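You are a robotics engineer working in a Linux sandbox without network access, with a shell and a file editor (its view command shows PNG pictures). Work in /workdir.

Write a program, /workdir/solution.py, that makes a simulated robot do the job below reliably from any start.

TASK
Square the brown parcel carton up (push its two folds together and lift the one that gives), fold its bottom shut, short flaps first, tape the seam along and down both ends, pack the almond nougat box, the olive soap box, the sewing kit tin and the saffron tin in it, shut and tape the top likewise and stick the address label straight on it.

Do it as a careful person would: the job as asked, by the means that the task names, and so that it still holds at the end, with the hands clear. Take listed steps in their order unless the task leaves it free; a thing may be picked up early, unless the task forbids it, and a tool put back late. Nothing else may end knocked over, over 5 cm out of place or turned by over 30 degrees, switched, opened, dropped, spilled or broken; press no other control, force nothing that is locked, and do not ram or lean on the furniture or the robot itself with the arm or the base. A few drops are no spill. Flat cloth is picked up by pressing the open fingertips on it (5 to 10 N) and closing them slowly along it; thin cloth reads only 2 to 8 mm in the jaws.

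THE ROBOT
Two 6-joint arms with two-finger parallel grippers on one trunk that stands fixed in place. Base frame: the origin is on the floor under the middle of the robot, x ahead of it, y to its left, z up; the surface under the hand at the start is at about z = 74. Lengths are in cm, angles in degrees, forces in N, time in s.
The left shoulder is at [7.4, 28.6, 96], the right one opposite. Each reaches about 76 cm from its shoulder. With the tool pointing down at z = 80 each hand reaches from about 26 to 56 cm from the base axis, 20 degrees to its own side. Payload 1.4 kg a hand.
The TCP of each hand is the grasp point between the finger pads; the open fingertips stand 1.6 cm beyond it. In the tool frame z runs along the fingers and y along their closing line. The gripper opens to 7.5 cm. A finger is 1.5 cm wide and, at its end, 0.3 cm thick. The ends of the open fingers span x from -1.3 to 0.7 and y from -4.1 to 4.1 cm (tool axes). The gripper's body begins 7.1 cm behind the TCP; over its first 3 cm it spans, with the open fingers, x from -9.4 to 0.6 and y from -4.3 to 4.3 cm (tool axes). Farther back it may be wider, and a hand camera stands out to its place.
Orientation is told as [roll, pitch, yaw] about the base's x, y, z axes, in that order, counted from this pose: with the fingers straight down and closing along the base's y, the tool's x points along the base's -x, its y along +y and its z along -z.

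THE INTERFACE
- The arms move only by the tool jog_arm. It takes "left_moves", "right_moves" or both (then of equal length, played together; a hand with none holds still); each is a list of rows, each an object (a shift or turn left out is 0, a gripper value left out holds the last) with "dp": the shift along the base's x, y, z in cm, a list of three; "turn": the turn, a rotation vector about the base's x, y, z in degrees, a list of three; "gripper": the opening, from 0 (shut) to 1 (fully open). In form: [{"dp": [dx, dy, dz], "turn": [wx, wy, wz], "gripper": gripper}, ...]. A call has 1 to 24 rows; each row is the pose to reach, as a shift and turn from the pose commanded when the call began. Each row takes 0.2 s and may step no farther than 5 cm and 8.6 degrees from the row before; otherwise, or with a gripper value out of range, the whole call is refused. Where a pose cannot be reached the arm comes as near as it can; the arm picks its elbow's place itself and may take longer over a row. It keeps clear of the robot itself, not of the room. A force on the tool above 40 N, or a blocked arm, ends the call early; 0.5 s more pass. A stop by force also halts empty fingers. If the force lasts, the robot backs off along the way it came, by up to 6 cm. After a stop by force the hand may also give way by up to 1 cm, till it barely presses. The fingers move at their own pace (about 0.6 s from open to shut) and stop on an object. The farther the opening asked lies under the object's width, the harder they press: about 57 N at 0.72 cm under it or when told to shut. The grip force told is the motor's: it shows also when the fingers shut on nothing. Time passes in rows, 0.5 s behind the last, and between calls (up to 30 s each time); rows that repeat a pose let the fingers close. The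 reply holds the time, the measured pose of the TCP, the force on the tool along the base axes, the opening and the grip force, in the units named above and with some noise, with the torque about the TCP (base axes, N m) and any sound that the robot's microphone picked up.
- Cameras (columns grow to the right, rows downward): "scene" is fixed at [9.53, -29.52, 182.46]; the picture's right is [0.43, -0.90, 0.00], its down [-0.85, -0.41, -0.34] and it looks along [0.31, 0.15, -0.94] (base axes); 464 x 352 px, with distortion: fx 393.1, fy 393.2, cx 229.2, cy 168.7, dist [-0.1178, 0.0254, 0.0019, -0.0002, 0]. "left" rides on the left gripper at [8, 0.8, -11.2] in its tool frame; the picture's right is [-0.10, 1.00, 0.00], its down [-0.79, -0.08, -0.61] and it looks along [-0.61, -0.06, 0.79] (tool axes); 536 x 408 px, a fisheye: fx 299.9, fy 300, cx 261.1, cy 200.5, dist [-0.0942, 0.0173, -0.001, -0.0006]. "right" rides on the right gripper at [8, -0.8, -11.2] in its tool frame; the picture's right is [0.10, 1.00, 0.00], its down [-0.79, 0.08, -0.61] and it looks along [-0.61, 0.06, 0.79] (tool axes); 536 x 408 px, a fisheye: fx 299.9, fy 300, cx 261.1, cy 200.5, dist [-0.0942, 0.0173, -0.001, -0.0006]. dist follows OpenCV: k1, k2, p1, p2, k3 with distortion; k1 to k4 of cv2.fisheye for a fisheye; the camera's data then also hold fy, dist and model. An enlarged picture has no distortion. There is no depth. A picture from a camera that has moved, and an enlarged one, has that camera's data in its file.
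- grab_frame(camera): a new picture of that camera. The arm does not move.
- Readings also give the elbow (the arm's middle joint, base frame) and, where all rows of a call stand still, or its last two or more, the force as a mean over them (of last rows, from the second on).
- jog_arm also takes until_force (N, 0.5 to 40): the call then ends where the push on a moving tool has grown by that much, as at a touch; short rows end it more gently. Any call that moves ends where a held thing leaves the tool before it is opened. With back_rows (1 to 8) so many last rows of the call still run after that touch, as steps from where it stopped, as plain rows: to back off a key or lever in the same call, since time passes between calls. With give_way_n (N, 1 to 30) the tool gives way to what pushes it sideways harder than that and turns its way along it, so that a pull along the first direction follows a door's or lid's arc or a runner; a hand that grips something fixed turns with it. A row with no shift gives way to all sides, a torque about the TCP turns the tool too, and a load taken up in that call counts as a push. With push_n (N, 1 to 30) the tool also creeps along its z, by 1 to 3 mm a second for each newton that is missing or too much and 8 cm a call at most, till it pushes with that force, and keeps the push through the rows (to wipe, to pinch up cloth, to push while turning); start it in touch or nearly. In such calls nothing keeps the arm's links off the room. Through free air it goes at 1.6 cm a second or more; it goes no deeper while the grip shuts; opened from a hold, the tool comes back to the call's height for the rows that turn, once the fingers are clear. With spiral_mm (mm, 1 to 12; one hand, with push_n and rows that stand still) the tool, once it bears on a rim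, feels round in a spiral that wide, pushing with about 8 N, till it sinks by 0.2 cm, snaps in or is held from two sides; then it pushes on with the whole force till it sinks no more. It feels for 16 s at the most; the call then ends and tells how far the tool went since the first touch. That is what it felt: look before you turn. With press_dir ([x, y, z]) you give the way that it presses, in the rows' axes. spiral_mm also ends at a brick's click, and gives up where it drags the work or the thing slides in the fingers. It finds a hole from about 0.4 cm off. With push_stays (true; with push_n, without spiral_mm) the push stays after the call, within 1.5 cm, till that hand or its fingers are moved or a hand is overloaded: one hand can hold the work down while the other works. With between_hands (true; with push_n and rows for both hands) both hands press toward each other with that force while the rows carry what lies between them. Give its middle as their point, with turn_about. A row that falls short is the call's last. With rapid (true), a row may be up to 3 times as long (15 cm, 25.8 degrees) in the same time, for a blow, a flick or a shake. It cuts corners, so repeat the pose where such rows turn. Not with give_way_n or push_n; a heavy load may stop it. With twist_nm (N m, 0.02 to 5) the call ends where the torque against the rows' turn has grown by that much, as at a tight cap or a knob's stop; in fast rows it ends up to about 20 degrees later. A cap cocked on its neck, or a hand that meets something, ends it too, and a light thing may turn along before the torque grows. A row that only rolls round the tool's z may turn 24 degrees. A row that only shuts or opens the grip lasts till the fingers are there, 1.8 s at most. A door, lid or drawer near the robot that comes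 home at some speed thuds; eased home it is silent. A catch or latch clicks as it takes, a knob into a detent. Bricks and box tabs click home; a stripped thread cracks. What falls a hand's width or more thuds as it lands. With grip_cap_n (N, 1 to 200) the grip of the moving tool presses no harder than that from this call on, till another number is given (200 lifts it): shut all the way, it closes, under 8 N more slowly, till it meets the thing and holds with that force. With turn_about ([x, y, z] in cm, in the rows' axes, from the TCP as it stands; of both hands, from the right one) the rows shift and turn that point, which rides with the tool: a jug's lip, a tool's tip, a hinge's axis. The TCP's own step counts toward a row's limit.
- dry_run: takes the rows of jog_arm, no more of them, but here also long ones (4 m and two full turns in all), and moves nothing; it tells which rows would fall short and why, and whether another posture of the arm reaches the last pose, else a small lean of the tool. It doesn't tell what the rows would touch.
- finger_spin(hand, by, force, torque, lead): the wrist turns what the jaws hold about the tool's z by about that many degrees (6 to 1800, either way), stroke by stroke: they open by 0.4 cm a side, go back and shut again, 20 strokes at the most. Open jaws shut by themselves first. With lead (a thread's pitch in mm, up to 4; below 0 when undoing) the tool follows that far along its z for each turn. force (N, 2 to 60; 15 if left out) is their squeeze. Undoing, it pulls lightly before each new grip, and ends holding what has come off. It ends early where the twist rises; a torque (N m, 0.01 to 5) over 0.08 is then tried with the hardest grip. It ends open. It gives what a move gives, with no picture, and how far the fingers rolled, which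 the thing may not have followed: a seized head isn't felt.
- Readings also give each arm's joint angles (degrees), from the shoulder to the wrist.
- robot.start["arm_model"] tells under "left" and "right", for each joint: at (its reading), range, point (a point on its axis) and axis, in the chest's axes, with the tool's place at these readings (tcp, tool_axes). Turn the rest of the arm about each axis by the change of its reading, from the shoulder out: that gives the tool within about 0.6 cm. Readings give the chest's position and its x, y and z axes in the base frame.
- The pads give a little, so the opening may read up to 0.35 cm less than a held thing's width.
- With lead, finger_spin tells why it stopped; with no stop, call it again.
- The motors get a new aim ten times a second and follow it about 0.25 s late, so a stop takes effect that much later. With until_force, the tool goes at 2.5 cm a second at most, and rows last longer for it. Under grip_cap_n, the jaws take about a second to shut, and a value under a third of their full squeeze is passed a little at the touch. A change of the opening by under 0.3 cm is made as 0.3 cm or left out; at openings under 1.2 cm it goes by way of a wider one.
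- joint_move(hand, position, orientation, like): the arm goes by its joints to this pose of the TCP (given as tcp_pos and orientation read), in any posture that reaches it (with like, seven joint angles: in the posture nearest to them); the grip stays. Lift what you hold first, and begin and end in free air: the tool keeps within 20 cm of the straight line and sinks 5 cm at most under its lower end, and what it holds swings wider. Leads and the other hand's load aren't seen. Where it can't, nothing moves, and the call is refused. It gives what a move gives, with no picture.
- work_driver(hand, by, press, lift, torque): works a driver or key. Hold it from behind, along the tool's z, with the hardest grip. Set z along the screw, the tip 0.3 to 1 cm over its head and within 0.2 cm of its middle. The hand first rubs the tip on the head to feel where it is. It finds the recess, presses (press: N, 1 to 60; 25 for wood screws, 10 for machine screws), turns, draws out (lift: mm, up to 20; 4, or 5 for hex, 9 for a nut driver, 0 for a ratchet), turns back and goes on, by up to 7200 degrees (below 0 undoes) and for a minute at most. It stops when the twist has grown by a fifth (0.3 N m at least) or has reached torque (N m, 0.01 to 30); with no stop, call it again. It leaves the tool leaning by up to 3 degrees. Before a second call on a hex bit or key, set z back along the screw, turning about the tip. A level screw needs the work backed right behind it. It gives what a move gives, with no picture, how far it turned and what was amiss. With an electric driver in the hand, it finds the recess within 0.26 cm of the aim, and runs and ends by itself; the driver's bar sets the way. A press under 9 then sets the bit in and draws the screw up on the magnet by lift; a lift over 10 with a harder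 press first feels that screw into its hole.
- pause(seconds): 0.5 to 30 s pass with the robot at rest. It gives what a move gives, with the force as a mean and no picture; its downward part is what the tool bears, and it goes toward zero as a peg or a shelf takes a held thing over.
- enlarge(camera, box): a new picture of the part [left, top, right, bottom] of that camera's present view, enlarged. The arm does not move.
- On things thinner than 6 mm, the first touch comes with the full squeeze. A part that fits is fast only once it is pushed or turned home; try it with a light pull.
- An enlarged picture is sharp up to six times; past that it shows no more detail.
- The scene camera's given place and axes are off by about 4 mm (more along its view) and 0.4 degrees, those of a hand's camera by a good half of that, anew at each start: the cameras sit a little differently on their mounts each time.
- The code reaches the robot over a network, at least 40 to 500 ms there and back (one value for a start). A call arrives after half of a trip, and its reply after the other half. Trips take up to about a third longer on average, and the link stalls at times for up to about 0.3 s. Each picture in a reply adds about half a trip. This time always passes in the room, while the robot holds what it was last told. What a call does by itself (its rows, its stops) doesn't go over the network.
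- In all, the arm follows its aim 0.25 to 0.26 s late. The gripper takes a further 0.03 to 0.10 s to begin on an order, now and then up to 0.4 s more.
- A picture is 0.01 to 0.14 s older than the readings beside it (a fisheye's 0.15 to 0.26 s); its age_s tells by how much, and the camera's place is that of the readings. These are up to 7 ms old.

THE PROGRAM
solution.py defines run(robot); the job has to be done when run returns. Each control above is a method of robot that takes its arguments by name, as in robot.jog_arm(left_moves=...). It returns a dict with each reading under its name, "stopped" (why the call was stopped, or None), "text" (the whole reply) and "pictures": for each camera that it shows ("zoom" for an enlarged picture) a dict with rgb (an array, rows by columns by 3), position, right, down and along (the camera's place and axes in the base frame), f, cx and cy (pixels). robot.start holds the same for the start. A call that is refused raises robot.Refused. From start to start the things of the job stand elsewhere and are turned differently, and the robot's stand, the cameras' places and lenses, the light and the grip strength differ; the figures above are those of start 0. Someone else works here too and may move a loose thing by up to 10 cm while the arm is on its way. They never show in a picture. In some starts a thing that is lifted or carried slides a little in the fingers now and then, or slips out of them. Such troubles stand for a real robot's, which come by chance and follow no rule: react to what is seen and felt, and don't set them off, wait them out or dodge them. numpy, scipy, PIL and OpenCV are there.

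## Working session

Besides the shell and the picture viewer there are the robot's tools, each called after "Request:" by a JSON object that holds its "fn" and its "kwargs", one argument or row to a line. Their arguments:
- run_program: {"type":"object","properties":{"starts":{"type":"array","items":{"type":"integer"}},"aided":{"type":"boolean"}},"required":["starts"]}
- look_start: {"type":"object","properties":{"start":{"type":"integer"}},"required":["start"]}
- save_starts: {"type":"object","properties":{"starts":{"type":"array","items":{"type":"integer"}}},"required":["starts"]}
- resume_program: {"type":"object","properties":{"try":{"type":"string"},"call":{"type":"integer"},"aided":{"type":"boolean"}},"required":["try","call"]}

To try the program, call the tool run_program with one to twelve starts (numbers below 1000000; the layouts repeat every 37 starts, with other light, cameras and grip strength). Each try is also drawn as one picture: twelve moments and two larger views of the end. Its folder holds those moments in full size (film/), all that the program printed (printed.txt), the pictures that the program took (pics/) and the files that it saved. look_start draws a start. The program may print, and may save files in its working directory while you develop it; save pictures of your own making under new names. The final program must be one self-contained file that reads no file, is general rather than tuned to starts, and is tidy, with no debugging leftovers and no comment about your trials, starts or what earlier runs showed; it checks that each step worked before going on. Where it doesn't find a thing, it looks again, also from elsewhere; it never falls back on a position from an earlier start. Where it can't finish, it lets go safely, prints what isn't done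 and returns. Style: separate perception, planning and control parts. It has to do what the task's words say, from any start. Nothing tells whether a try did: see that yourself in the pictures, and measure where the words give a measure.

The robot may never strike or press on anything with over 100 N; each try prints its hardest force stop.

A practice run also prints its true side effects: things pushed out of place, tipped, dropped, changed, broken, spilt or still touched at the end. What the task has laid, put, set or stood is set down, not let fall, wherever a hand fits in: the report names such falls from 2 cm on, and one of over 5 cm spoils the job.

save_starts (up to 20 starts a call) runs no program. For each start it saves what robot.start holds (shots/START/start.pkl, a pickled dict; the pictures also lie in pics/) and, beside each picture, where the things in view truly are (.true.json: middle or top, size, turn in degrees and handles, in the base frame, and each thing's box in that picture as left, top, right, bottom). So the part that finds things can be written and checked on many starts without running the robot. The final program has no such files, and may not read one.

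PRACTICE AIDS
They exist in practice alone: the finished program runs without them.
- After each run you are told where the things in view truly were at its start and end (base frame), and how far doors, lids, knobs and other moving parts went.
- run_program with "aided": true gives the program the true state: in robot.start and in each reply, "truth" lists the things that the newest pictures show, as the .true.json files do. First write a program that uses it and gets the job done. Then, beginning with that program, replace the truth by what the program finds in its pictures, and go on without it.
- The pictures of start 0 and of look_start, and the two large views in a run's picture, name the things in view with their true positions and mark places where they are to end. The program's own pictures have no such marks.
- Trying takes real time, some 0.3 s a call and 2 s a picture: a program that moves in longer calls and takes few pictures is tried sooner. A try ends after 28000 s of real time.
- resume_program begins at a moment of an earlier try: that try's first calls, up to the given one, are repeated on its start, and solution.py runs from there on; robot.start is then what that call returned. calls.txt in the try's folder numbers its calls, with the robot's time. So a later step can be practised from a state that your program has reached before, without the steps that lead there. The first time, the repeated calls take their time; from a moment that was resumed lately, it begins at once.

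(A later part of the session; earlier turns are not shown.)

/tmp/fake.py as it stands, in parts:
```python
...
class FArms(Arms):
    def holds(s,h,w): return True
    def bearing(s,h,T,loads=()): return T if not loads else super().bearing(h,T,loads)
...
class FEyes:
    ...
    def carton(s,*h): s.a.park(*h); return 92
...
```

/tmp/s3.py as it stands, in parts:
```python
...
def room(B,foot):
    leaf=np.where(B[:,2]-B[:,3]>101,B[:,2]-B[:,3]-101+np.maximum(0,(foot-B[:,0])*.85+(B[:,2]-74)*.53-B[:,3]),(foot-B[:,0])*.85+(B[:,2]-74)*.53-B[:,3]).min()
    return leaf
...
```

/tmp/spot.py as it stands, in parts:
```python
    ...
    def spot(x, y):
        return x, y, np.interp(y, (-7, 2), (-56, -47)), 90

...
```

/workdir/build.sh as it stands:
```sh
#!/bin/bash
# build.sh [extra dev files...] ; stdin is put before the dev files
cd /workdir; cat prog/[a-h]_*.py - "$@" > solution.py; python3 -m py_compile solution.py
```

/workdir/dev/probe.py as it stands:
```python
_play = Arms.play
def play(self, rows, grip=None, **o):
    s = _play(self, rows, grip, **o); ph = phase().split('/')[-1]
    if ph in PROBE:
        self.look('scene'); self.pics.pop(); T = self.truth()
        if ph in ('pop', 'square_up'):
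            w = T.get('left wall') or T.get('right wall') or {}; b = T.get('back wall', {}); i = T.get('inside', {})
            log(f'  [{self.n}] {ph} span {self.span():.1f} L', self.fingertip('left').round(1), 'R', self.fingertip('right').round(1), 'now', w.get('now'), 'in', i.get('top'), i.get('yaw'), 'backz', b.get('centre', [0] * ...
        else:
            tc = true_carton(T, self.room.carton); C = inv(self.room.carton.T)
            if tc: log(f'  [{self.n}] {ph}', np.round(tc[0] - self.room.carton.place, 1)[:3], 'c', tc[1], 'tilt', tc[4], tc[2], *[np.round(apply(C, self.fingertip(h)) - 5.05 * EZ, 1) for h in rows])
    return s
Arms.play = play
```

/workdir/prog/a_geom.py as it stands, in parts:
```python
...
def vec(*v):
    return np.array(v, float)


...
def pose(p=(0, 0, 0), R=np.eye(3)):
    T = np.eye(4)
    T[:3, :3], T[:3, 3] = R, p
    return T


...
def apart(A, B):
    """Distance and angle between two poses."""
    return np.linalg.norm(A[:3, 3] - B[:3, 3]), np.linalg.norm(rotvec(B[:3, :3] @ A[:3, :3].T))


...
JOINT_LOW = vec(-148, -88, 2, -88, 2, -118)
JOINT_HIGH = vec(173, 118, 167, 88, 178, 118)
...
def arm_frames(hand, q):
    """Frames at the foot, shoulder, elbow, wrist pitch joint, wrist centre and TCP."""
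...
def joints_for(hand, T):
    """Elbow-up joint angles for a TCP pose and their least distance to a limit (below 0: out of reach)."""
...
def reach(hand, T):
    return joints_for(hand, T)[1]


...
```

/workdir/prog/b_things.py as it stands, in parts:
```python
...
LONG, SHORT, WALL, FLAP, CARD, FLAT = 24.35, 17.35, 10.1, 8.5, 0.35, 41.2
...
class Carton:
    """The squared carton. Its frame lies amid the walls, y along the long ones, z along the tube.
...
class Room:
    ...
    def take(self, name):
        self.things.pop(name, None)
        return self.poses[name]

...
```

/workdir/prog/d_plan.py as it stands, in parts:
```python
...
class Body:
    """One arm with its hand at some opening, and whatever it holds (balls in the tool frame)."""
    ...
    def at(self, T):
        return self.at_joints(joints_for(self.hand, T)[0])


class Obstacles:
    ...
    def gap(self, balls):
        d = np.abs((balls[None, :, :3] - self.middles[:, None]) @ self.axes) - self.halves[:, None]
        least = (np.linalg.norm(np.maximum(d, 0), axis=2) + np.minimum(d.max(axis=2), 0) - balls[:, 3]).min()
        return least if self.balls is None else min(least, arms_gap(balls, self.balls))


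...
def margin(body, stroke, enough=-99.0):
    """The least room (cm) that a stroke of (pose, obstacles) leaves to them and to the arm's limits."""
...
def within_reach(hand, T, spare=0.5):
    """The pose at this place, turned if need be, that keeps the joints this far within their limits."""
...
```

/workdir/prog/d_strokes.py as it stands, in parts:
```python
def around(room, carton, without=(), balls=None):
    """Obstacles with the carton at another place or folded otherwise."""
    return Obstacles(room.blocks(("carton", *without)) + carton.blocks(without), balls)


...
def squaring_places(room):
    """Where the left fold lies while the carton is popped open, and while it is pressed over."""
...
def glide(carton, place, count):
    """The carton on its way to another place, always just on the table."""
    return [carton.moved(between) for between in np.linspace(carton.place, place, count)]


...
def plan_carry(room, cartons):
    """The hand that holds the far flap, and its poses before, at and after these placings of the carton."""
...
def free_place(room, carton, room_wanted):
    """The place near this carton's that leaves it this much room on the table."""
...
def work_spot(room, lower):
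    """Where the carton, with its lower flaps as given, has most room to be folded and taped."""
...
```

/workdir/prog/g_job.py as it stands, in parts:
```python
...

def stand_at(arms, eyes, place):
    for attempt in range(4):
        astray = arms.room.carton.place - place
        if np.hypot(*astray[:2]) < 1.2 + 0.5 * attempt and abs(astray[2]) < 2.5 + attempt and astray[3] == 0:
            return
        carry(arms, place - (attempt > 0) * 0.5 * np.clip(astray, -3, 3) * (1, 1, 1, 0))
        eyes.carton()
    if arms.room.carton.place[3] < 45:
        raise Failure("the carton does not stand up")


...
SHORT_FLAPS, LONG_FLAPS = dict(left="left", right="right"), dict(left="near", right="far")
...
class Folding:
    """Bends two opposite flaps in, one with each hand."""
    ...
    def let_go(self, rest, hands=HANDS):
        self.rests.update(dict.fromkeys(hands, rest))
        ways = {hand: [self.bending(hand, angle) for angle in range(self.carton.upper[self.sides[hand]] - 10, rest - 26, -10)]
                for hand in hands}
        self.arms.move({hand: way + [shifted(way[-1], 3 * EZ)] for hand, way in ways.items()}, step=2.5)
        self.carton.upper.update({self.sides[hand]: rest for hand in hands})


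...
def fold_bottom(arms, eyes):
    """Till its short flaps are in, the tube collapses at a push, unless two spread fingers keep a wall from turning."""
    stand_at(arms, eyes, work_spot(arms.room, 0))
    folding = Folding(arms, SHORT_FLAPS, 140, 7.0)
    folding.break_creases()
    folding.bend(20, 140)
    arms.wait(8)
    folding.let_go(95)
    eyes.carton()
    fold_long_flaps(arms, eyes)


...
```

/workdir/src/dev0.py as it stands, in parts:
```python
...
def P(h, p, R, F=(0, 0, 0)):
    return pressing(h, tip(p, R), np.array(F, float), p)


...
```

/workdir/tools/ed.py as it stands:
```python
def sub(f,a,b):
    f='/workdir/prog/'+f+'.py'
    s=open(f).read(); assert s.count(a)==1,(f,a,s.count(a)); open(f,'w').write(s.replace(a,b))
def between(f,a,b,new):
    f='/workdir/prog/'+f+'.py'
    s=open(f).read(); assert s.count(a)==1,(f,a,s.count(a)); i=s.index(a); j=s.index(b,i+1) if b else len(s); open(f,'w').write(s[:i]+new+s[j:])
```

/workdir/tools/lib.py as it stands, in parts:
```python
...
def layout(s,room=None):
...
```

```bash
cd /workdir; python3 - <<'EOF'
exec(open('/workdir/tools/ed.py').read())
sub('g_job','''    stand_at(arms, eyes, work_spot(arms.room, 0))
    folding = Folding(arms, SHORT_FLAPS, 140, 7.0)
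''','''    spot = work_spot(arms.room, 0)
    stand_at(arms, eyes, free_place(arms.room, Carton((*spot[:2], -10, 90)), 2.5), 2.0)
    folding = Folding(arms, SHORT_FLAPS, 140, 7.0)
''')
sub('g_job','''    folding.let_go(95)
    eyes.carton()
    fold_long_flaps''','''    folding.let_go(95)
    eyes.carton()
    stand_at(arms, eyes, spot)
    fold_long_flaps''')
sub('g_job','''def stand_at(arms, eyes, place):
    for attempt in range(4):
        astray = arms.room.carton.place - place
        if np.hypot(*astray[:2]) < 1.2 + 0.5 * attempt and abs(astray[2]) < 2.5 + attempt and astray[3] == 0:
            return
''','''def stand_at(arms, eyes, place, leeway=1.0):
    for attempt in range(4):
        astray = arms.room.carton.place - place
        if max(np.hypot(*astray[:2]), abs(astray[2]) / 2) < leeway + 0.5 * attempt and astray[3] == 0:
            return
''')
EOF
export OMP_NUM_THREADS=1 OPENBLAS_NUM_THREADS=1
sed -i 's/    def span(s): s.k=.*/    def span(s): s.k=getattr(s,"k",0)+1; return 41 if s.k<9 else 39/; s/^    def holds(s,h,w): return True/    def holds(s,h,w): return True\n    def opening(s,h): return super().opening(h) or .3/' /tmp/fake.py
(python3 /tmp/fake.py 4 8 > /tmp/f0.txt 2>&1 &  python3 /tmp/fake.py 17 31 > /tmp/f1.txt 2>&1; wait); cat /tmp/f0.txt /tmp/f1.txt | cut -c1-900
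echo "LAST=2; PROBE=('pop','break_creases','bend','carry')" | ./build.sh dev/log.py dev/layouts.py dev/truth_eyes.py dev/probe.py
```

```text
== 4 spot[42,-2,-46] spot[42,0,-37] | 10:tape_seam/roll lo -1.7 wall[-4,0,-17] | 10:line_up/roll lo -2.2 wall[-4,0,-17] | 10:tape_seam/roll arms -1.3 | 10:line_up/roll arms -1.7 | t915 cpu24
== 8 spot[43,-6,-55] spot[43,-6,-58] | t901 cpu27
== 17 spot[47,-5,-49] | 2:carry/travel rj -6 j3 | 2:carry/travel ro -5.9 trunk[-4,0,-17] | 2:stand_at/carry ro -4.6 trunk[-4,0,-17] | 2:stand_at/carry rj -3 j3 spot[47,-5,-52] | t915 cpu27
== 31 spot[42,-7,-58] spot[42,-7,-61] | t909 cpu26
```

```bash
cd /workdir; cat > /tmp/t1.py <<'EOF'
exec(open('/tmp/lib.py').read())
def cm(room,c,to):
    cs=glide(c,to,10 if c.place[3]<45 else 5); P=plan_carry(room,cs)
    return round(margin(Body('right',6),list(zip(P,[around(room,x) for x in [cs[0],*cs,cs[-1]]]))),1)
for s in eval(sys.argv[1]):
    room=layout(s); a,b=squaring_places(room); room.take('flat'); spot=work_spot(room,0); o=f'{s} {spot[:3]}'
    c=Carton((b[0],b[1]-LONG/2+2,0,0))
    for yaw in (-10,-18,-25):
        room.carton=c; to=free_place(room,Carton((*spot[:2],yaw,90)),2.5)
        o+=f' | {to[:3]} {cm(room,c,to)} {cm(room,Carton(to,dict(left=95,right=95,near=0,far=0)),spot)}'
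    print(o,flush=True)
EOF
export OMP_NUM_THREADS=1 OPENBLAS_NUM_THREADS=1; (python3 /tmp/t1.py "7,4,8,17,22,28" > /tmp/f0.txt 2>&1 &  python3 /tmp/t1.py "31,36,14,35,15,9" > /tmp/f1.txt 2>&1; wait); cat /tmp/f0.txt /tmp/f1.txt | sed "s/, /,/g"
```

```text
7 [ 42.   2. -46.] | [ 42.   2. -10.] 1.4 2.0 | [ 42.   2. -18.] 1.4 2.6 | [ 42.   2. -25.] 1.4 2.7
4 [ 42.  -2. -46.] | [ 42.  -6. -10.] -0.3 1.9 | [ 41.  -6. -18.] 0.8 1.4 | [ 41.  -7. -25.] 1.3 1.9
8 [ 43.  -6. -55.] | [ 43.  -6. -10.] 0.6 1.5 | [ 43.  -6. -18.] 1.3 1.9 | [ 43.  -6. -25.] 1.3 1.9
17 [ 47.  -5. -49.] | [ 47.  -5. -10.] 0.6 1.3 | [ 47.  -5. -18.] 0.8 2.0 | [ 47.  -5. -25.] 0.9 1.5
22 [ 40.   0. -43.] | [ 40.   0. -10.] 1.3 1.7 | [ 40.   0. -18.] 1.4 1.9 | [ 40.   0. -25.] 1.4 2.9
28 [ 44.   2. -46.] | [ 44.   2. -10.] 1.4 1.6 | [ 44.   2. -18.] 1.3 2.0 | [ 44.   2. -25.] 1.4 2.7
31 [ 42.  -7. -58.] | [ 42.  -7. -10.] 1.3 1.9 | [ 42.  -7. -18.] 1.3 1.9 | [ 42.  -7. -25.] 1.3 2.6
36 [ 43.  -7. -55.] | [ 43.  -7. -10.] 0.3 1.9 | [ 43.  -7. -18.] 0.7 1.9 | [ 43.  -7. -25.] 1.2 1.9
14 [ 41.   4. -46.] | [ 41.   4. -10.] 1.4 2.0 | [ 41.   4. -18.] 1.9 2.7 | [ 41.   4. -25.] 1.9 2.7
35 [ 43.   2. -46.] | [ 43.   2. -10.] 1.3 2.0 | [ 43.   2. -18.] 1.3 1.5 | [ 43.   2. -25.] 1.4 2.7
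15 [ 43.   0. -49.] | [ 43.   0. -10.] -0.2 2.0 | [ 43.   0. -18.] 1.3 2.2 | [ 43.   0. -25.] 1.3 2.7
9 [ 42.  -3. -55.] | [ 42.  -3. -10.] 1.0 2.0 | [ 42.  -3. -18.] 1.3 1.9 | [ 42.  -3. -25.] 1.3 2.1
```

```bash
cd /workdir; sed -i 's/Carton((\*spot\[:2\], -10, 90))/Carton((*spot[:2], -18, 90))/' prog/g_job.py; cat > /tmp/t1.py <<'EOF'
exec(open('/tmp/lib.py').read())
room=layout(17); room.take('flat')
for y in (-4.2,-2.2,0):
  for yaw in (-10,-18):
    c=Carton((42,y,0,0)); room.carton=c; cs=glide(c,vec(47,-5,yaw,90),10); P=plan_carry(room,cs); C=[cs[0],*cs,cs[-1]]
    print(y,yaw,[ (round(reach('right',T)),round(around(room,x).gap(Body('right',6).at(T)),1)) for T,x in zip(P,C)], P[0][:3,2],P[-1][:3,2], joints_for('right',P[0])[0].round())
EOF
python3 /tmp/t1.py | sed "s/, /,/g;s/np.float64//g"
```

```text
-4.2 -10 [(0,(1.4)),(5,(1.4)),(13,(1.9)),(22,(2.4)),(30,(2.6)),(41,(2.7)),(56,(2.7)),(55,(2.7)),(47,(2.7)),(37,(2.7)),(23,(2.5)),(2,(2.9))] [ 0.62  0.64 -0.45] [ 0.27  0.61 -0.75] [ 63. -24. 167. -26. 105. -57.]
-4.2 -18 [(-1,(1.3)),(5,(-0.1)),(13,(-0.1)),(21,(-0.2)),(29,(-0.2)),(39,(-0.2)),(54,(-0.2)),(65,(-0.2)),(57,(-0.2)),(39,(-0.2)),(22,(-0.2)),(3,(3.4))] [ 0.52  0.77 -0.38] [ 0.24  0.73 -0.64] [ 60. -16. 168. -40.  94. -59.]
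-2.2 -10 [(3,(1.4)),(8,(1.4)),(16,(1.9)),(24,(2.4)),(31,(2.6)),(42,(2.7)),(57,(2.7)),(55,(2.7)),(47,(2.7)),(37,(2.7)),(23,(2.5)),(2,(2.9))] [ 0.62  0.64 -0.45] [ 0.27  0.61 -0.75] [ 65. -17. 164. -28. 107. -56.]
-2.2 -18 [(3,(1.4)),(8,(1.4)),(16,(1.9)),(24,(2.4)),(32,(2.6)),(42,(2.7)),(57,(2.7)),(57,(2.7)),(50,(2.7)),(45,(2.7)),(34,(2.5)),(13,(2.9))] [ 0.62  0.64 -0.45] [ 0.35  0.56 -0.75] [ 65. -17. 164. -28. 107. -56.]
0 -10 [(7,(1.4)),(12,(1.4)),(18,(1.9)),(26,(2.4)),(33,(2.6)),(43,(2.7)),(58,(2.7)),(55,(2.7)),(47,(2.7)),(36,(2.7)),(23,(2.5)),(2,(2.9))] [ 0.62  0.64 -0.45] [ 0.27  0.61 -0.75] [ 68. -12. 160. -30. 109. -55.]
0 -18 [(7,(1.4)),(12,(1.4)),(19,(1.9)),(26,(2.4)),(34,(2.6)),(44,(2.7)),(58,(2.7)),(57,(2.7)),(51,(2.7)),(44,(2.7)),(34,(2.5)),(13,(2.9))] [ 0.62  0.64 -0.45] [ 0.35  0.56 -0.75] [ 68. -12. 160. -30. 109. -55.]
```

```bash
cd /workdir; python3 - <<'EOF'
exec(open('/workdir/tools/ed.py').read())
between('d_plan','def within_reach','def route','''def within_reach(hand, T, spare=0.5):
    """A pose near this one, rather turned than shifted, that keeps the joints this far within their limits."""
    if reach(hand, T) > 0.6 * spare:
        return T
    nears = [T]
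    for _ in range(8):
        q = joints_for(hand, pose(T[:3, 3], nears[-1][:3, :3]))[0]
        nears.append(arm_frames(hand, np.clip(q, JOINT_LOW + spare, JOINT_HIGH - spare))[-1])
    return min(nears[1:], key=lambda near: np.dot(apart(near, T), (1, 0.12)))


''')
EOF
export OMP_NUM_THREADS=1 OPENBLAS_NUM_THREADS=1
(python3 /tmp/fake.py 36 15 > /tmp/f0.txt 2>&1 &  python3 /tmp/fake.py 17 22 > /tmp/f1.txt 2>&1; wait); cat /tmp/f0.txt /tmp/f1.txt | cut -c1-900
echo "LAST=2; PROBE=('pop','break_creases','bend','carry')" | ./build.sh dev/log.py dev/layouts.py dev/truth_eyes.py dev/probe.py
```

```text
== 36 spot[43,-7,-55] spot[43,-5,-58] | t894 cpu28
== 15 spot[43,0,-49] spot[43,1,-46] | t919 cpu21
== 17 spot[47,-5,-49] spot[47,-5,-52] | t908 cpu29
== 22 | 1:square_up lo -0.6 gun[-9,4,-7] spot[40,0,-43] spot[40,1,-46] | t902 cpu22
```

Request:
{"fn": "run_program", "kwargs": {
  "starts": [4,7,8,9,17,22,31],
  "aided": true
}}

```text
start 4: the program ran to its end; ended at 40 s after 58 calls; force stops 0; side effects: none; picture: runs/131_start4/film.png
truly, at the start (base frame, cm): almond nougat box middle [46.7, -52.8, 75.3], turned 112.0 degrees; brown parcel carton inside top [30.1, -5.7, 82.8], turned -106.0 degrees; olive soap box middle [35.0, -48.8, 75.7], turned 1.0 degrees; sewing kit tin middle [24.9, -42.7, 75.2], turned 164.0 degrees; saffron tin middle [53.7, -35.8, 75.2], turned -25.0 degrees; address label middle [50.4, 31.7, 81.5], turned -70.0 degrees; brown parcel carton left bottom flap middle [26.7, -1.1, 74.9], turned to 0.0 degrees (shut 90.0, open 0.0); brown parcel carton back top flap middle [38.8, -25.8, 75.2], turned to 0.0 degrees (shut 90.0, open 0.0); brown parcel carton front bottom flap middle [25.4, -4.3, 74.2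], turned to 0.0 degrees (shut 90.0, open 0.0); brown parcel carton left wall middle [35.4, -3.5, 74.9], turned to 2.0 degrees (shut 90.0, open 0.0); brown parcel carton back wall middle [29.8, -23.2, 75.2], turned to 178.0 degrees (shut 90.0, open 0.0); brown parcel carton left top flap middle [44.0, -6.0, 74.9], turned to 0.0 degrees (shut 90.0, open 0.0); red tape gun middle [40.0, 14.9, 76.9], turned -2.0 degrees; brown parcel carton back bottom flap middle [20.7, -20.7, 75.2], turned to 0.0 degrees (shut 90.0, open 0.0); brown parcel carton front top flap middle [43.4, -9.5, 74.2], turned to 0.0 degrees (shut 90.0, open 0.0); softener insert middle [32.5, -63.6, 75.9], turned -87.0 degrees
truly, at the end (base frame, cm): brown parcel carton middle [34.9, -14.1, 74.2], turned -119.0 degrees; almond nougat box middle [46.7, -52.8, 75.3], turned 112.0 degrees; brown parcel carton inside top [31.0, -11.9, 82.8], turned -119.0 degrees; olive soap box middle [34.7, -49.8, 75.7], turned 7.0 degrees; sewing kit tin middle [22.9, -45.9, 75.2], turned 157.0 degrees; saffron tin middle [53.7, -35.8, 75.2], turned -25.0 degrees; address label middle [50.4, 31.7, 81.5], turned -70.0 degrees; brown parcel carton left wall middle [36.6, -11.0, 74.9], turned to 2.0 degrees (shut 90.0, open 0.0); brown parcel carton left bottom flap middle [28.8, -6.6, 74.9], turned to -0.7 degrees (shut 90.0, open 0.0); brown parcel carton back wall middle [26.6, -28.9, 75.2], turned to 178.0 degrees (shut 90.0, open 0.0); brown parcel carton left top flap middle [44.5, -15.4, 74.9], turned to -0.6 degrees (shut 90.0, open 0.0); red tape gun middle [40.0, 14.9, 76.9], turned -2.0 degrees; brown parcel carton back bottom flap middle [18.4, -24.3, 75.2], turned to -0.1 degrees (shut 90.0, open 0.0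); brown parcel carton front bottom flap middle [26.7, -9.5, 74.2], turned to 0.9 degrees (shut 90.0, open 0.0); brown parcel carton back top flap middle [34.7, -33.5, 75.1], turned to 0.3 degrees (shut 90.0, open 0.0); brown parcel carton front top flap middle [43.1, -18.7, 74.2], turned to 0.5 degrees (shut 90.0, open 0.0)
truly, parts that move: brown parcel carton left bottom flap turns from 90 (shut) to 0 (open) degrees: 0 at the start, -0.9 to 0 on the way, -0.7 at the end; brown parcel carton back top flap turns from 90 (shut) to 0 (open) degrees: 0 at the start, 0 to 0.3 on the way, 0.3 at the end; brown parcel carton front bottom flap turns from 90 (shut) to 0 (open) degrees: 0 at the start, 0 to 1 on the way, 0.9 at the end; brown parcel carton left wall turns from 90 (shut) to 0 (open) degrees: 2 at the start, 2 to 2 on the way, 2 at the end; brown parcel carton back wall turns from 90 (shut) to 0 (open) degrees: 178 at the start, 178 to 178 on the way, 178 at the end; brown parcel carton left top flap turns from 90 (shut) to 0 (open) degrees: 0 at the start, -0.7 to 0 on the way, -0.6 at the end; brown parcel carton back bottom flap turns from 90 (shut) to 0 (open) degrees: 0 at the start, -0.1 to 0 on the way, -0.1 at the end; brown parcel carton front top flap turns from 90 (shut) to 0 (open) degrees: 0 at the start, 0 to 0.6 on the way, 0.5 at the end
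FAILED square the carton up Failure('the flat carton does not give')

start 7: the program ran to its end; ended at 308 s after 157 calls; force stops 0; side effects: parcel right bottom is still touched; picture: runs/131_start7/film.png
truly, at the start (base frame, cm): brown parcel carton middle [46.0, 4.5, 74.2], turned -90.0 degrees; almond nougat box middle [60.4, -43.7, 75.3], turned -1.0 degrees; brown parcel carton inside top [41.5, 4.5, 82.8], turned -90.0 degrees; olive soap box middle [39.0, -31.2, 75.7], turned -88.0 degrees; sewing kit tin middle [51.2, -30.5, 75.2], turned -71.0 degrees; saffron tin middle [36.4, -46.7, 75.2], turned -98.0 degrees; address label middle [50.5, 42.5, 81.5], turned -90.0 degrees; drawer front panel middle [38.3, -70.0, 77.6], turned -90.0 degrees; softener insert middle [42.5, -53.6, 75.9], turned -87.0 degrees; label feeder middle [53.1, 42.5, 77.7], turned -90.0 degrees; liquid detergent gate middle [55.0, -54.0, 76.8], turned -85.0 degrees; red tape gun middle [49.4, 26.5, 76.9], turned 0.0 degrees; soap drawer body middle [54.6, -70.0, 76.4], turned -90.0 degrees; bleach insert middle [41.5, -85.9, 75.9], turned -94.0 degrees; brown parcel carton left bottom flap middle [37.0, 8.0, 74.9], turned to 0.0 degrees (shut 90.0, open 0.0); brown parcel carton left wall middle [46.0, 8.0, 74.9], turned to 2.0 degrees (shut 90.0, open 0.0)
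truly, at the end (base frame, cm): brown parcel carton middle [44.2, 13.5, 77.7], turned -153.0 degrees; almond nougat box middle [60.4, -43.7, 75.3], turned -1.0 degrees; brown parcel carton inside top [42.1, 15.5, 87.0], turned -153.0 degrees; olive soap box middle [39.0, -31.2, 75.7], turned -88.0 degrees; sewing kit tin middle [51.2, -30.5, 75.2], turned -71.0 degrees; saffron tin middle [36.4, -46.7, 75.2], turned -98.0 degrees; address label middle [50.5, 42.5, 81.5], turned -90.0 degrees; brown parcel carton back bottom flap middle [27.0, 13.1, 87.2], turned to 0.2 degrees (shut 90.0, open 0.0); brown parcel carton right bottom flap middle [22.9, 11.5, 82.0], turned to 1.4 degrees (shut 90.0, open 0.0); brown parcel carton left bottom flap middle [44.3, 22.5, 84.7], turned to -0.7 degrees (shut 90.0, open 0.0); brown parcel carton front bottom flap middle [39.8, 21.6, 79.5], turned to 0.3 degrees (shut 90.0, open 0.0); brown parcel carton back wall middle [31.4, 4.9, 85.4], turned to 148.2 degrees (shut 90.0, open 0.0); brown parcel carton left wall middle [48.5, 14.7, 82.9], turned to 31.8 degrees (shut 90.0, open 0.0); softener insert middle [42.5, -53.6, 75.9], turned -87.0 degrees; drawer front panel middle [38.3, -70.0, 77.6], turned -90.0 degrees; red tape gun middle [49.4, 26.5, 76.9], turned 0.0 degrees
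truly, parts that move: brown parcel carton left bottom flap turns from 90 (shut) to 0 (open) degrees: 0 at the start, -0.7 to 3.5 on the way, -0.7 at the end; brown parcel carton left wall turns from 90 (shut) to 0 (open) degrees: 2 at the start, 2 to 135 on the way, 31.8 at the end; brown parcel carton front bottom flap turns from 90 (shut) to 0 (open) degrees: 0 at the start, -1.3 to 2.2 on the way, 0.3 at the end; brown parcel carton right wall turns from 90 (shut) to 0 (open) degrees: 2 at the start, 2 to 135 on the way, 31.8 at the end; brown parcel carton right bottom flap turns from 90 (shut) to 0 (open) degrees: -0 at the start, -3.6 to 4.6 on the way, 1.4 at the end; brown parcel carton back wall turns from 90 (shut) to 0 (open) degrees: 178 at the start, 45 to 178 on the way, 148.2 at the end; brown parcel carton left top flap turns from 90 (shut) to 0 (open) degrees: 0 at the start, -0.9 to 0 on the way, -0.8 at the end; brown parcel carton back bottom flap turns from 90 (shut) to 0 (open) degrees: 0 at the start, -5.9 to 8.1 on the way, 0.2 at the end

start 8: the program ran to its end; ended at 251 s after 102 calls; force stops 0; side effects: none; picture: runs/131_start8/film.png
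truly, at the start (base frame, cm): almond nougat box middle [45.5, -51.7, 75.3], turned 177.0 degrees; brown parcel carton inside top [41.8, -2.2, 82.8], turned -98.0 degrees; olive soap box middle [50.3, -40.0, 75.7], turned 107.0 degrees; sewing kit tin middle [68.9, -39.1, 75.2], turned 77.0 degrees; saffron tin middle [66.0, -27.7, 75.2], turned 113.0 degrees; address label middle [55.6, 33.1, 81.5], turned -90.0 degrees; brown parcel carton left bottom flap middle [37.8, 1.9, 74.9], turned to 0.0 degrees (shut 90.0, open 0.0); brown parcel carton back bottom flap middle [34.7, -18.4, 75.2], turned to 0.0 degrees (shut 90.0, open 0.0); brown parcel carton front bottom flap middle [36.9, -1.5, 74.2], turned to 0.0 degrees (shut 90.0, open 0.0); brown parcel carton back wall middle [44.0, -19.6, 75.2], turned to 178.0 degrees (shut 90.0, open 0.0); brown parcel carton left wall middle [46.7, 0.7, 74.9], turned to 2.0 degrees (shut 90.0, open 0.0); brown parcel carton back top flap middle [53.3, -20.9, 75.2], turned to 0.0 degrees (shut 90.0, open 0.0); brown parcel carton left top flap middle [55.6, -0.5, 74.9], turned to 0.0 degrees (shut 90.0, open 0.0); brown parcel carton front top flap middle [55.6, -4.0, 74.2], turned to 0.0 degrees (shut 90.0, open 0.0); red tape gun middle [54.8, 17.5, 76.9], turned 0.0 degrees
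truly, at the end (base frame, cm): brown parcel carton middle [38.5, 1.0, 87.6], turned -145.0 degrees; almond nougat box middle [45.5, -51.7, 75.3], turned 177.0 degrees; brown parcel carton inside top [43.5, -6.1, 92.1], turned -145.0 degrees; olive soap box middle [56.7, -42.6, 75.7], turned 106.0 degrees; sewing kit tin middle [68.9, -39.1, 75.2], turned 77.0 degrees; saffron tin middle [66.0, -27.7, 75.2], turned 113.0 degrees; address label middle [55.6, 33.1, 81.5], turned -90.0 degrees; brown parcel carton front bottom flap middle [40.5, -1.8, 95.3], turned to 53.1 degrees (shut 90.0, open 0.0); brown parcel carton left bottom flap middle [49.6, -1.6, 92.1], turned to 93.1 degrees (shut 90.0, open 0.0); brown parcel carton front top flap middle [38.4, 1.0, 78.3], turned to -0.4 degrees (shut 90.0, open 0.0); brown parcel carton right wall middle [33.3, -13.3, 87.6], turned to 87.7 degrees (shut 90.0, open 0.0); softener insert middle [47.5, -63.6, 75.9], turned -87.0 degrees
truly, parts that move: brown parcel carton left bottom flap turns from 90 (shut) to 0 (open) degrees: 0 at the start, 0 to 153.8 on the way, 93.1 at the end; brown parcel carton back bottom flap turns from 90 (shut) to 0 (open) degrees: 0 at the start, -7.2 to 90.4 on the way, 53.2 at the end; brown parcel carton front bottom flap turns from 90 (shut) to 0 (open) degrees: 0 at the start, 0 to 90.2 on the way, 53.1 at the end; brown parcel carton back wall turns from 90 (shut) to 0 (open) degrees: 178 at the start, 45 to 178 on the way, 92.3 at the end; brown parcel carton left wall turns from 90 (shut) to 0 (open) degrees: 2 at the start, 2 to 135 on the way, 87.7 at the end; brown parcel carton back top flap turns from 90 (shut) to 0 (open) degrees: 0 at the start, -0.8 to 4.3 on the way,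 1.8 at the end; brown parcel carton left top flap turns from 90 (shut) to 0 (open) degrees: 0 at the start, -0.1 to 0 on the way, -0 at the end; brown parcel carton front top flap turns from 90 (shut) to 0 (open) degrees: 0 at the start, -2.9 to 3.1 on the way, -0.4 at the end

start 9: the program ran to its end; ended at 364 s after 195 calls; force stops 3, the hardest at 40 N; side effects: none; picture: runs/131_start9/film.png
truly, at the start (base frame, cm): brown parcel carton middle [43.9, -1.9, 74.2], turned -86.0 degrees; almond nougat box middle [34.4, -49.7, 75.3], turned 109.0 degrees; brown parcel carton inside top [39.4, -2.2, 82.8], turned -86.0 degrees; olive soap box middle [52.8, -48.6, 75.7], turned -166.0 degrees; sewing kit tin middle [40.9, -35.6, 75.2], turned -76.0 degrees; saffron tin middle [62.1, -41.5, 75.2], turned -94.0 degrees; address label middle [46.7, 39.0, 81.5], turned -98.0 degrees; brown parcel carton back bottom flap middle [35.7, -19.5, 75.2], turned to 0.0 degrees (shut 90.0, open 0.0); brown parcel carton back wall middle [45.1, -18.8, 75.2], turned to 178.0 degrees (shut 90.0, open 0.0); label feeder middle [49.3, 38.6, 77.7], turned -98.0 degrees; brown parcel carton front bottom flap middle [34.5, -2.5, 74.2], turned to 0.0 degrees (shut 90.0, open 0.0); brown parcel carton back top flap middle [54.5, -18.1, 75.2], turned to 0.0 degrees (shut 90.0, open 0.0); red tape gun middle [47.7, 20.4, 76.9], turned -2.0 degrees; brown parcel carton left bottom flap middle [34.7, 1.0, 74.9], turned to 0.0 degrees (shut 90.0, open 0.0); brown parcel carton left wall middle [43.6, 1.6, 74.9], turned to 2.0 degrees (shut 90.0, open 0.0); brown parcel carton front top flap middle [53.3, -1.2, 74.2], turned to 0.0 degrees (shut 90.0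, open 0.0)
truly, at the end (base frame, cm): brown parcel carton middle [36.0, -14.1, 74.2], turned -14.0 degrees; almond nougat box middle [34.4, -49.7, 75.3], turned 109.0 degrees; olive soap box middle [52.8, -48.6, 75.7], turned -166.0 degrees; sewing kit tin middle [40.9, -35.6, 75.2], turned -76.0 degrees; saffron tin middle [62.1, -41.5, 75.2], turned -94.0 degrees; address label middle [46.7, 39.0, 81.5], turned -98.0 degrees; brown parcel carton left bottom flap middle [29.4, -21.7, 78.4], turned to -1.1 degrees (shut 90.0, open 0.0); softener insert middle [42.5, -58.6, 75.9], turned -87.0 degrees; label feeder middle [49.3, 38.6, 77.7], turned -98.0 degrees; red tape gun middle [47.6, 20.8, 76.9], turned 0.0 degrees; brown parcel carton front bottom flap middle [33.7, -23.2, 74.3], turned to 1.1 degrees (shut 90.0, open 0.0); brown parcel carton back bottom flap middle [48.4, -27.0, 82.1], turned to -0.5 degrees (shut 90.0, open 0.0); drawer front panel middle [38.3, -75.0, 77.6], turned -90.0 degrees
truly, parts that move: brown parcel carton back bottom flap turns from 90 (shut) to 0 (open) degrees: 0 at the start, -12.1 to 7.5 on the way, -0.5 at the end; brown parcel carton back wall turns from 90 (shut) to 0 (open) degrees: 178 at the start, 45 to 178 on the way, 153.7 at the end; brown parcel carton front bottom flap turns from 90 (shut) to 0 (open) degrees: 0 at the start, -2.2 to 1.3 on the way, 1.1 at the end; brown parcel carton back top flap turns from 90 (shut) to 0 (open) degrees: 0 at the start, -0.7 to 0.9 on the way, 0.6 at the end; brown parcel carton left bottom flap turns from 90 (shut) to 0 (open) degrees: 0 at the start, -1.1 to 3.1 on the way, -1.1 at the end; brown parcel carton left wall turns from 90 (shut) to 0 (open) degrees: 2 at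 the start, 2 to 135 on the way, 26.3 at the end; brown parcel carton front top flap turns from 90 (shut) to 0 (open) degrees: 0 at the start, 0 to 1.6 on the way, 1.1 at the end; brown parcel carton right bottom flap turns from 90 (shut) to 0 (open) degrees: -0 at the start, -3.6 to 4.7 on the way, 0.6 at the end

start 17: the program ran to its end; ended at 142 s after 75 calls; force stops 0; side effects: none; picture: runs/131_start17/film.png
truly, at the start (base frame, cm): almond nougat box middle [45.5, -45.2, 75.3], turned -98.0 degrees; brown parcel carton inside top [43.3, -5.7, 82.8], turned -79.0 degrees; olive soap box middle [61.1, -38.1, 75.7], turned -139.0 degrees; sewing kit tin middle [69.4, -49.5, 75.2], turned 84.0 degrees; saffron tin middle [69.7, -25.8, 75.2], turned -154.0 degrees; address label middle [61.8, 37.8, 81.5], turned -107.0 degrees; brown parcel carton left bottom flap middle [38.2, -3.1, 74.9], turned to 0.0 degrees (shut 90.0, open 0.0); brown parcel carton front bottom flap middle [38.5, -6.6, 74.2], turned to 0.0 degrees (shut 90.0, open 0.0); brown parcel carton left wall middle [47.0, -1.4, 74.9], turned to 2.0 degrees (shut 90.0, open 0.0); brown parcel carton left top flap middle [55.9, 0.3, 74.9], turned to 0.0 degrees (shut 90.0, open 0.0); brown parcel carton back bottom flap middle [41.7, -23.3, 75.2], turned to 0.0 degrees (shut 90.0, open 0.0); brown parcel carton front top flap middle [56.9, -3.1, 74.2], turned to 0.0 degrees (shut 90.0, open 0.0); brown parcel carton back wall middle [50.9, -21.5, 75.2], turned to 178.0 degrees (shut 90.0, open 0.0); softener insert middle [52.5, -58.6, 75.9], turned -87.0 degrees; red tape gun middle [59.8, 18.6, 76.9], turned -2.0 degrees; drawer front panel middle [48.3, -75.0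, 77.6], turned -90.0 degrees
truly, at the end (base frame, cm): brown parcel carton middle [54.0, -7.7, 87.6], turned -105.0 degrees; almond nougat box middle [45.5, -45.2, 75.3], turned -98.0 degrees; brown parcel carton inside top [62.4, -10.0, 92.1], turned -105.0 degrees; olive soap box middle [61.1, -38.1, 75.7], turned -139.0 degrees; sewing kit tin middle [69.4, -49.5, 75.2], turned 84.0 degrees; saffron tin middle [69.7, -25.8, 75.2], turned -154.0 degrees; address label middle [61.8, 37.8, 81.5], turned -107.0 degrees
truly, parts that move: brown parcel carton left bottom flap turns from 90 (shut) to 0 (open) degrees: 0 at the start, -0.1 to 0 on the way, -0.1 at the end; brown parcel carton front bottom flap turns from 90 (shut) to 0 (open) degrees: 0 at the start, 0 to 6.5 on the way, 0.1 at the end; brown parcel carton left wall turns from 90 (shut) to 0 (open) degrees: 2 at the start, 2 to 135 on the way, 100.1 at the end; brown parcel carton left top flap turns from 90 (shut) to 0 (open) degrees: 0 at the start, -0.1 to 0 on the way, -0.1 at the end; brown parcel carton back bottom flap turns from 90 (shut) to 0 (open) degrees: 0 at the start, -12.3 to 6.9 on the way, 0.1 at the end; brown parcel carton front top flap turns from 90 (shut) to 0 (open) degrees: 0 at the start, -0.5 to 1.2 on the way, -0.5 at the end; brown parcel carton back wall turns from 90 (shut) to 0 (open) degrees: 178 at the start, 45 to 178 on the way, 79.9 at the end; brown parcel carton back top flap turns from 90 (shut) to 0 (open) degrees: 0 at the start, -0.1 to 0 on the way, -0 at the end
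FAILED fold the bottom shut TypeError('cannot unpack non-iterable NoneType object')

start 22: the program ran to its end; ended at 182 s after 85 calls; force stops 0; side effects: none; picture: runs/131_start22/film.png
truly, at the start (base frame, cm): almond nougat box middle [21.7, -51.0, 75.3], turned -176.0 degrees; brown parcel carton inside top [33.4, -0.5, 82.8], turned -82.0 degrees; olive soap box middle [34.6, -35.3, 75.7], turned 50.0 degrees; sewing kit tin middle [55.5, -34.3, 75.2], turned -117.0 degrees; saffron tin middle [41.5, -45.6, 75.2], turned -112.0 degrees; address label middle [32.8, 36.0, 81.5], turned -89.0 degrees; brown parcel carton left bottom flap middle [28.4, 2.3, 74.9], turned to 0.0 degrees (shut 90.0, open 0.0); brown parcel carton front bottom flap middle [28.5, -1.2, 74.2], turned to 0.0 degrees (shut 90.0, open 0.0); brown parcel carton left wall middle [37.3, 3.5, 74.9], turned to 2.0 degrees (shut 90.0, open 0.0); brown parcel carton back bottom flap middle [30.7, -18.0, 75.2], turned to 0.0 degrees (shut 90.0, open 0.0); brown parcel carton back wall middle [40.0, -16.8, 75.2], turned to 178.0 degrees (shut 90.0, open 0.0); brown parcel carton left top flap middle [46.2, 4.7, 74.9], turned to 0.0 degrees (shut 90.0, open 0.0); brown parcel carton front top flap middle [47.1, 1.3, 74.2], turned to 0.0 degrees (shut 90.0, open 0.0); red tape gun middle [36.3, 21.6, 76.9], turned 1.0 degrees; brown parcel carton back top flap middle [49.3, -15.6, 75.2], turned to 0.0 degrees (shut 90.0, open 0.0); softener insert middle [32.5, -58.6, 75.9], turned -87.0 degrees
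truly, at the end (base frame, cm): brown parcel carton middle [42.1, -5.4, 74.2], turned -85.0 degrees; almond nougat box middle [21.7, -51.0, 75.3], turned -176.0 degrees; brown parcel carton inside top [37.7, -5.8, 82.8], turned -85.0 degrees; olive soap box middle [34.6, -35.3, 75.7], turned 50.0 degrees; sewing kit tin middle [55.5, -34.3, 75.2], turned -117.0 degrees; saffron tin middle [41.5, -45.6, 75.2], turned -112.0 degrees; address label middle [32.8, 36.0, 81.5], turned -89.0 degrees; label feeder middle [35.4, 36.1, 77.7], turned -89.0 degrees; softener insert middle [32.5, -58.6, 75.9], turned -87.0 degrees; brown parcel carton left bottom flap middle [32.0, 6.5, 82.8], turned to -0.0 degrees (shut 90.0, open 0.0); red tape gun middle [36.4, 22.0, 76.9], turned 4.0 degrees; brown parcel carton left wall middle [40.9, 7.3, 82.8], turned to 93.6 degrees (shut 90.0, open 0.0); brown parcel carton back bottom flap middle [32.6, -5.2, 91.6], turned to -1.2 degrees (shut 90.0, open 0.0); drawer front panel middle [28.3, -75.0, 77.6], turned -90.0 degrees; liquid detergent gate middle [45.0, -59.0, 76.8], turned -85.0 degrees; brown parcel carton back wall middle [42.0, -4.3, 91.5], turned to 86.4 degrees (shut 90.0, open 0.0)
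truly, parts that move: brown parcel carton left bottom flap turns from 90 (shut) to 0 (open) degrees: 0 at the start, 0 to 0 on the way, -0 at the end; brown parcel carton front bottom flap turns from 90 (shut) to 0 (open) degrees: 0 at the start, 0 to 0.3 on the way, 0.3 at the end; brown parcel carton left wall turns from 90 (shut) to 0 (open) degrees: 2 at the start, 2 to 135 on the way, 93.6 at the end; brown parcel carton back bottom flap turns from 90 (shut) to 0 (open) degrees: 0 at the start, -6.2 to 0 on the way, -1.2 at the end; brown parcel carton back wall turns from 90 (shut) to 0 (open) degrees: 178 at the start, 45 to 178 on the way, 86.4 at the end; brown parcel carton left top flap turns from 90 (shut) to 0 (open) degrees: 0 at the start, 0 to 0 on the way, -0 at the end; brown parcel carton front top flap turns from 90 (shut) to 0 (open) degrees: 0 at the start, 0 to 0.2 on the way, 0.2 at the end; brown parcel carton back top flap turns from 90 (shut) to 0 (open) degrees: 0 at the start, 0 to 0 on the way, -0 at the end
FAILED fold the bottom shut Failure('the carton does not stand up')

start 31: the program ran to its end; ended at 268 s after 121 calls; force stops 0; side effects: none; picture: runs/131_start31/film.png
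truly, at the start (base frame, cm): almond nougat box middle [37.5, -51.5, 75.3], turned 94.0 degrees; brown parcel carton inside top [49.9, -6.8, 82.8], turned -104.0 degrees; olive soap box middle [42.0, -40.9, 75.7], turned -154.0 degrees; sewing kit tin middle [53.0, -41.0, 75.2], turned -92.0 degrees; saffron tin middle [63.6, -48.2, 75.2], turned -65.0 degrees; address label middle [41.2, 34.2, 81.5], turned -112.0 degrees; brown parcel carton left bottom flap middle [46.3, -2.3, 74.9], turned to 0.0 degrees (shut 90.0, open 0.0); brown parcel carton front bottom flap middle [45.1, -5.6, 74.2], turned to 0.0 degrees (shut 90.0, open 0.0); brown parcel carton back bottom flap middle [41.0, -22.1, 75.2], turned to 0.0 degrees (shut 90.0, open 0.0); brown parcel carton left wall middle [55.0, -4.4, 74.9], turned to 2.0 degrees (shut 90.0, open 0.0); red tape gun middle [52.3, 16.0, 76.9], turned 6.0 degrees; brown parcel carton right bottom flap middle [40.5, -25.6, 74.5], turned to -0.0 degrees (shut 90.0, open 0.0); softener insert middle [42.5, -63.6, 75.9], turned -87.0 degrees; label feeder middle [43.6, 33.2, 77.7], turned -112.0 degrees; brown parcel carton back wall middle [50.1, -24.3, 75.2], turned to 178.0 degrees (shut 90.0, open 0.0); drawer front panel middle [38.3, -80.0, 77.6], turned -90.0 degrees
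truly, at the end (base frame, cm): brown parcel carton middle [34.8, -0.8, 87.6], turned -150.0 degrees; almond nougat box middle [37.5, -51.5, 75.3], turned 94.0 degrees; brown parcel carton inside top [39.2, -8.3, 92.1], turned -150.0 degrees; olive soap box middle [42.0, -40.9, 75.7], turned -154.0 degrees; sewing kit tin middle [53.0, -41.0, 75.2], turned -93.0 degrees; saffron tin middle [63.6, -48.2, 75.2], turned -65.0 degrees; address label middle [41.2, 34.2, 81.5], turned -112.0 degrees; brown parcel carton front bottom flap middle [34.8, -0.9, 97.0], turned to 1.3 degrees (shut 90.0, open 0.0); label feeder middle [43.6, 33.2, 77.7], turned -112.0 degrees; brown parcel carton left bottom flap middle [49.4, -2.3, 96.6], turned to 3.6 degrees (shut 90.0, open 0.0); softener insert middle [42.5, -63.6, 75.9], turned -87.0 degrees; brown parcel carton front top flap middle [34.8, -0.9, 78.3], turned to 1.3 degrees (shut 90.0, open 0.0); brown parcel carton right wall middle [28.6, -14.5, 87.6], turned to 89.2 degrees (shut 90.0, open 0.0); brown parcel carton right bottom flap middle [32.3, -12.4, 92.6], turned to 86.5 degrees (shut 90.0, open 0.0)
truly, parts that move: brown parcel carton left bottom flap turns from 90 (shut) to 0 (open) degrees: 0 at the start, -0.4 to 17.8 on the way, 3.6 at the end; brown parcel carton front bottom flap turns from 90 (shut) to 0 (open) degrees: 0 at the start, -6.1 to 2.5 on the way, 1.3 at the end; brown parcel carton back bottom flap turns from 90 (shut) to 0 (open) degrees: 0 at the start, -15.9 to 13.1 on the way, -3 at the end; brown parcel carton left wall turns from 90 (shut) to 0 (open) degrees: 2 at the start, 2 to 135 on the way, 89.2 at the end; brown parcel carton right bottom flap turns from 90 (shut) to 0 (open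) degrees: -0 at the start, -0.1 to 144.5 on the way, 86.5 at the end; brown parcel carton back wall turns from 90 (shut) to 0 (open) degrees: 178 at the start, 45 to 178 on the way, 92.2 at the end; brown parcel carton left top flap turns from 90 (shut) to 0 (open) degrees: 0 at the start, -0.1 to 0 on the way, -0.1 at the end; brown parcel carton back top flap turns from 90 (shut) to 0 (open) degrees: 0 at the start, -0.1 to 17.5 on the way, 6.4 at the end
```

```bash
cd /workdir; ls; wc -l prog/*.py dev/*.py; ls runs | tail -12
```

```text
__pycache__
build.sh
dev
mk.sh
mont.py
pics
prog
res.py
runs
shots
solution.py
src
start0
tools
v
   198 prog/a_geom.py
   121 prog/b_things.py
   101 prog/c_see.py
   154 prog/d_plan.py
   471 prog/d_strokes.py
   164 prog/e_control.py
   455 prog/g_job.py
     2 dev/layouts.py
   120 dev/log.py
    13 dev/probe.py
    65 dev/truth_eyes.py
  1864 total
130_start22
130_start4
130_start7
130_start8
130_start9
131_start17
131_start22
131_start31
131_start4
131_start7
131_start8
131_start9
```

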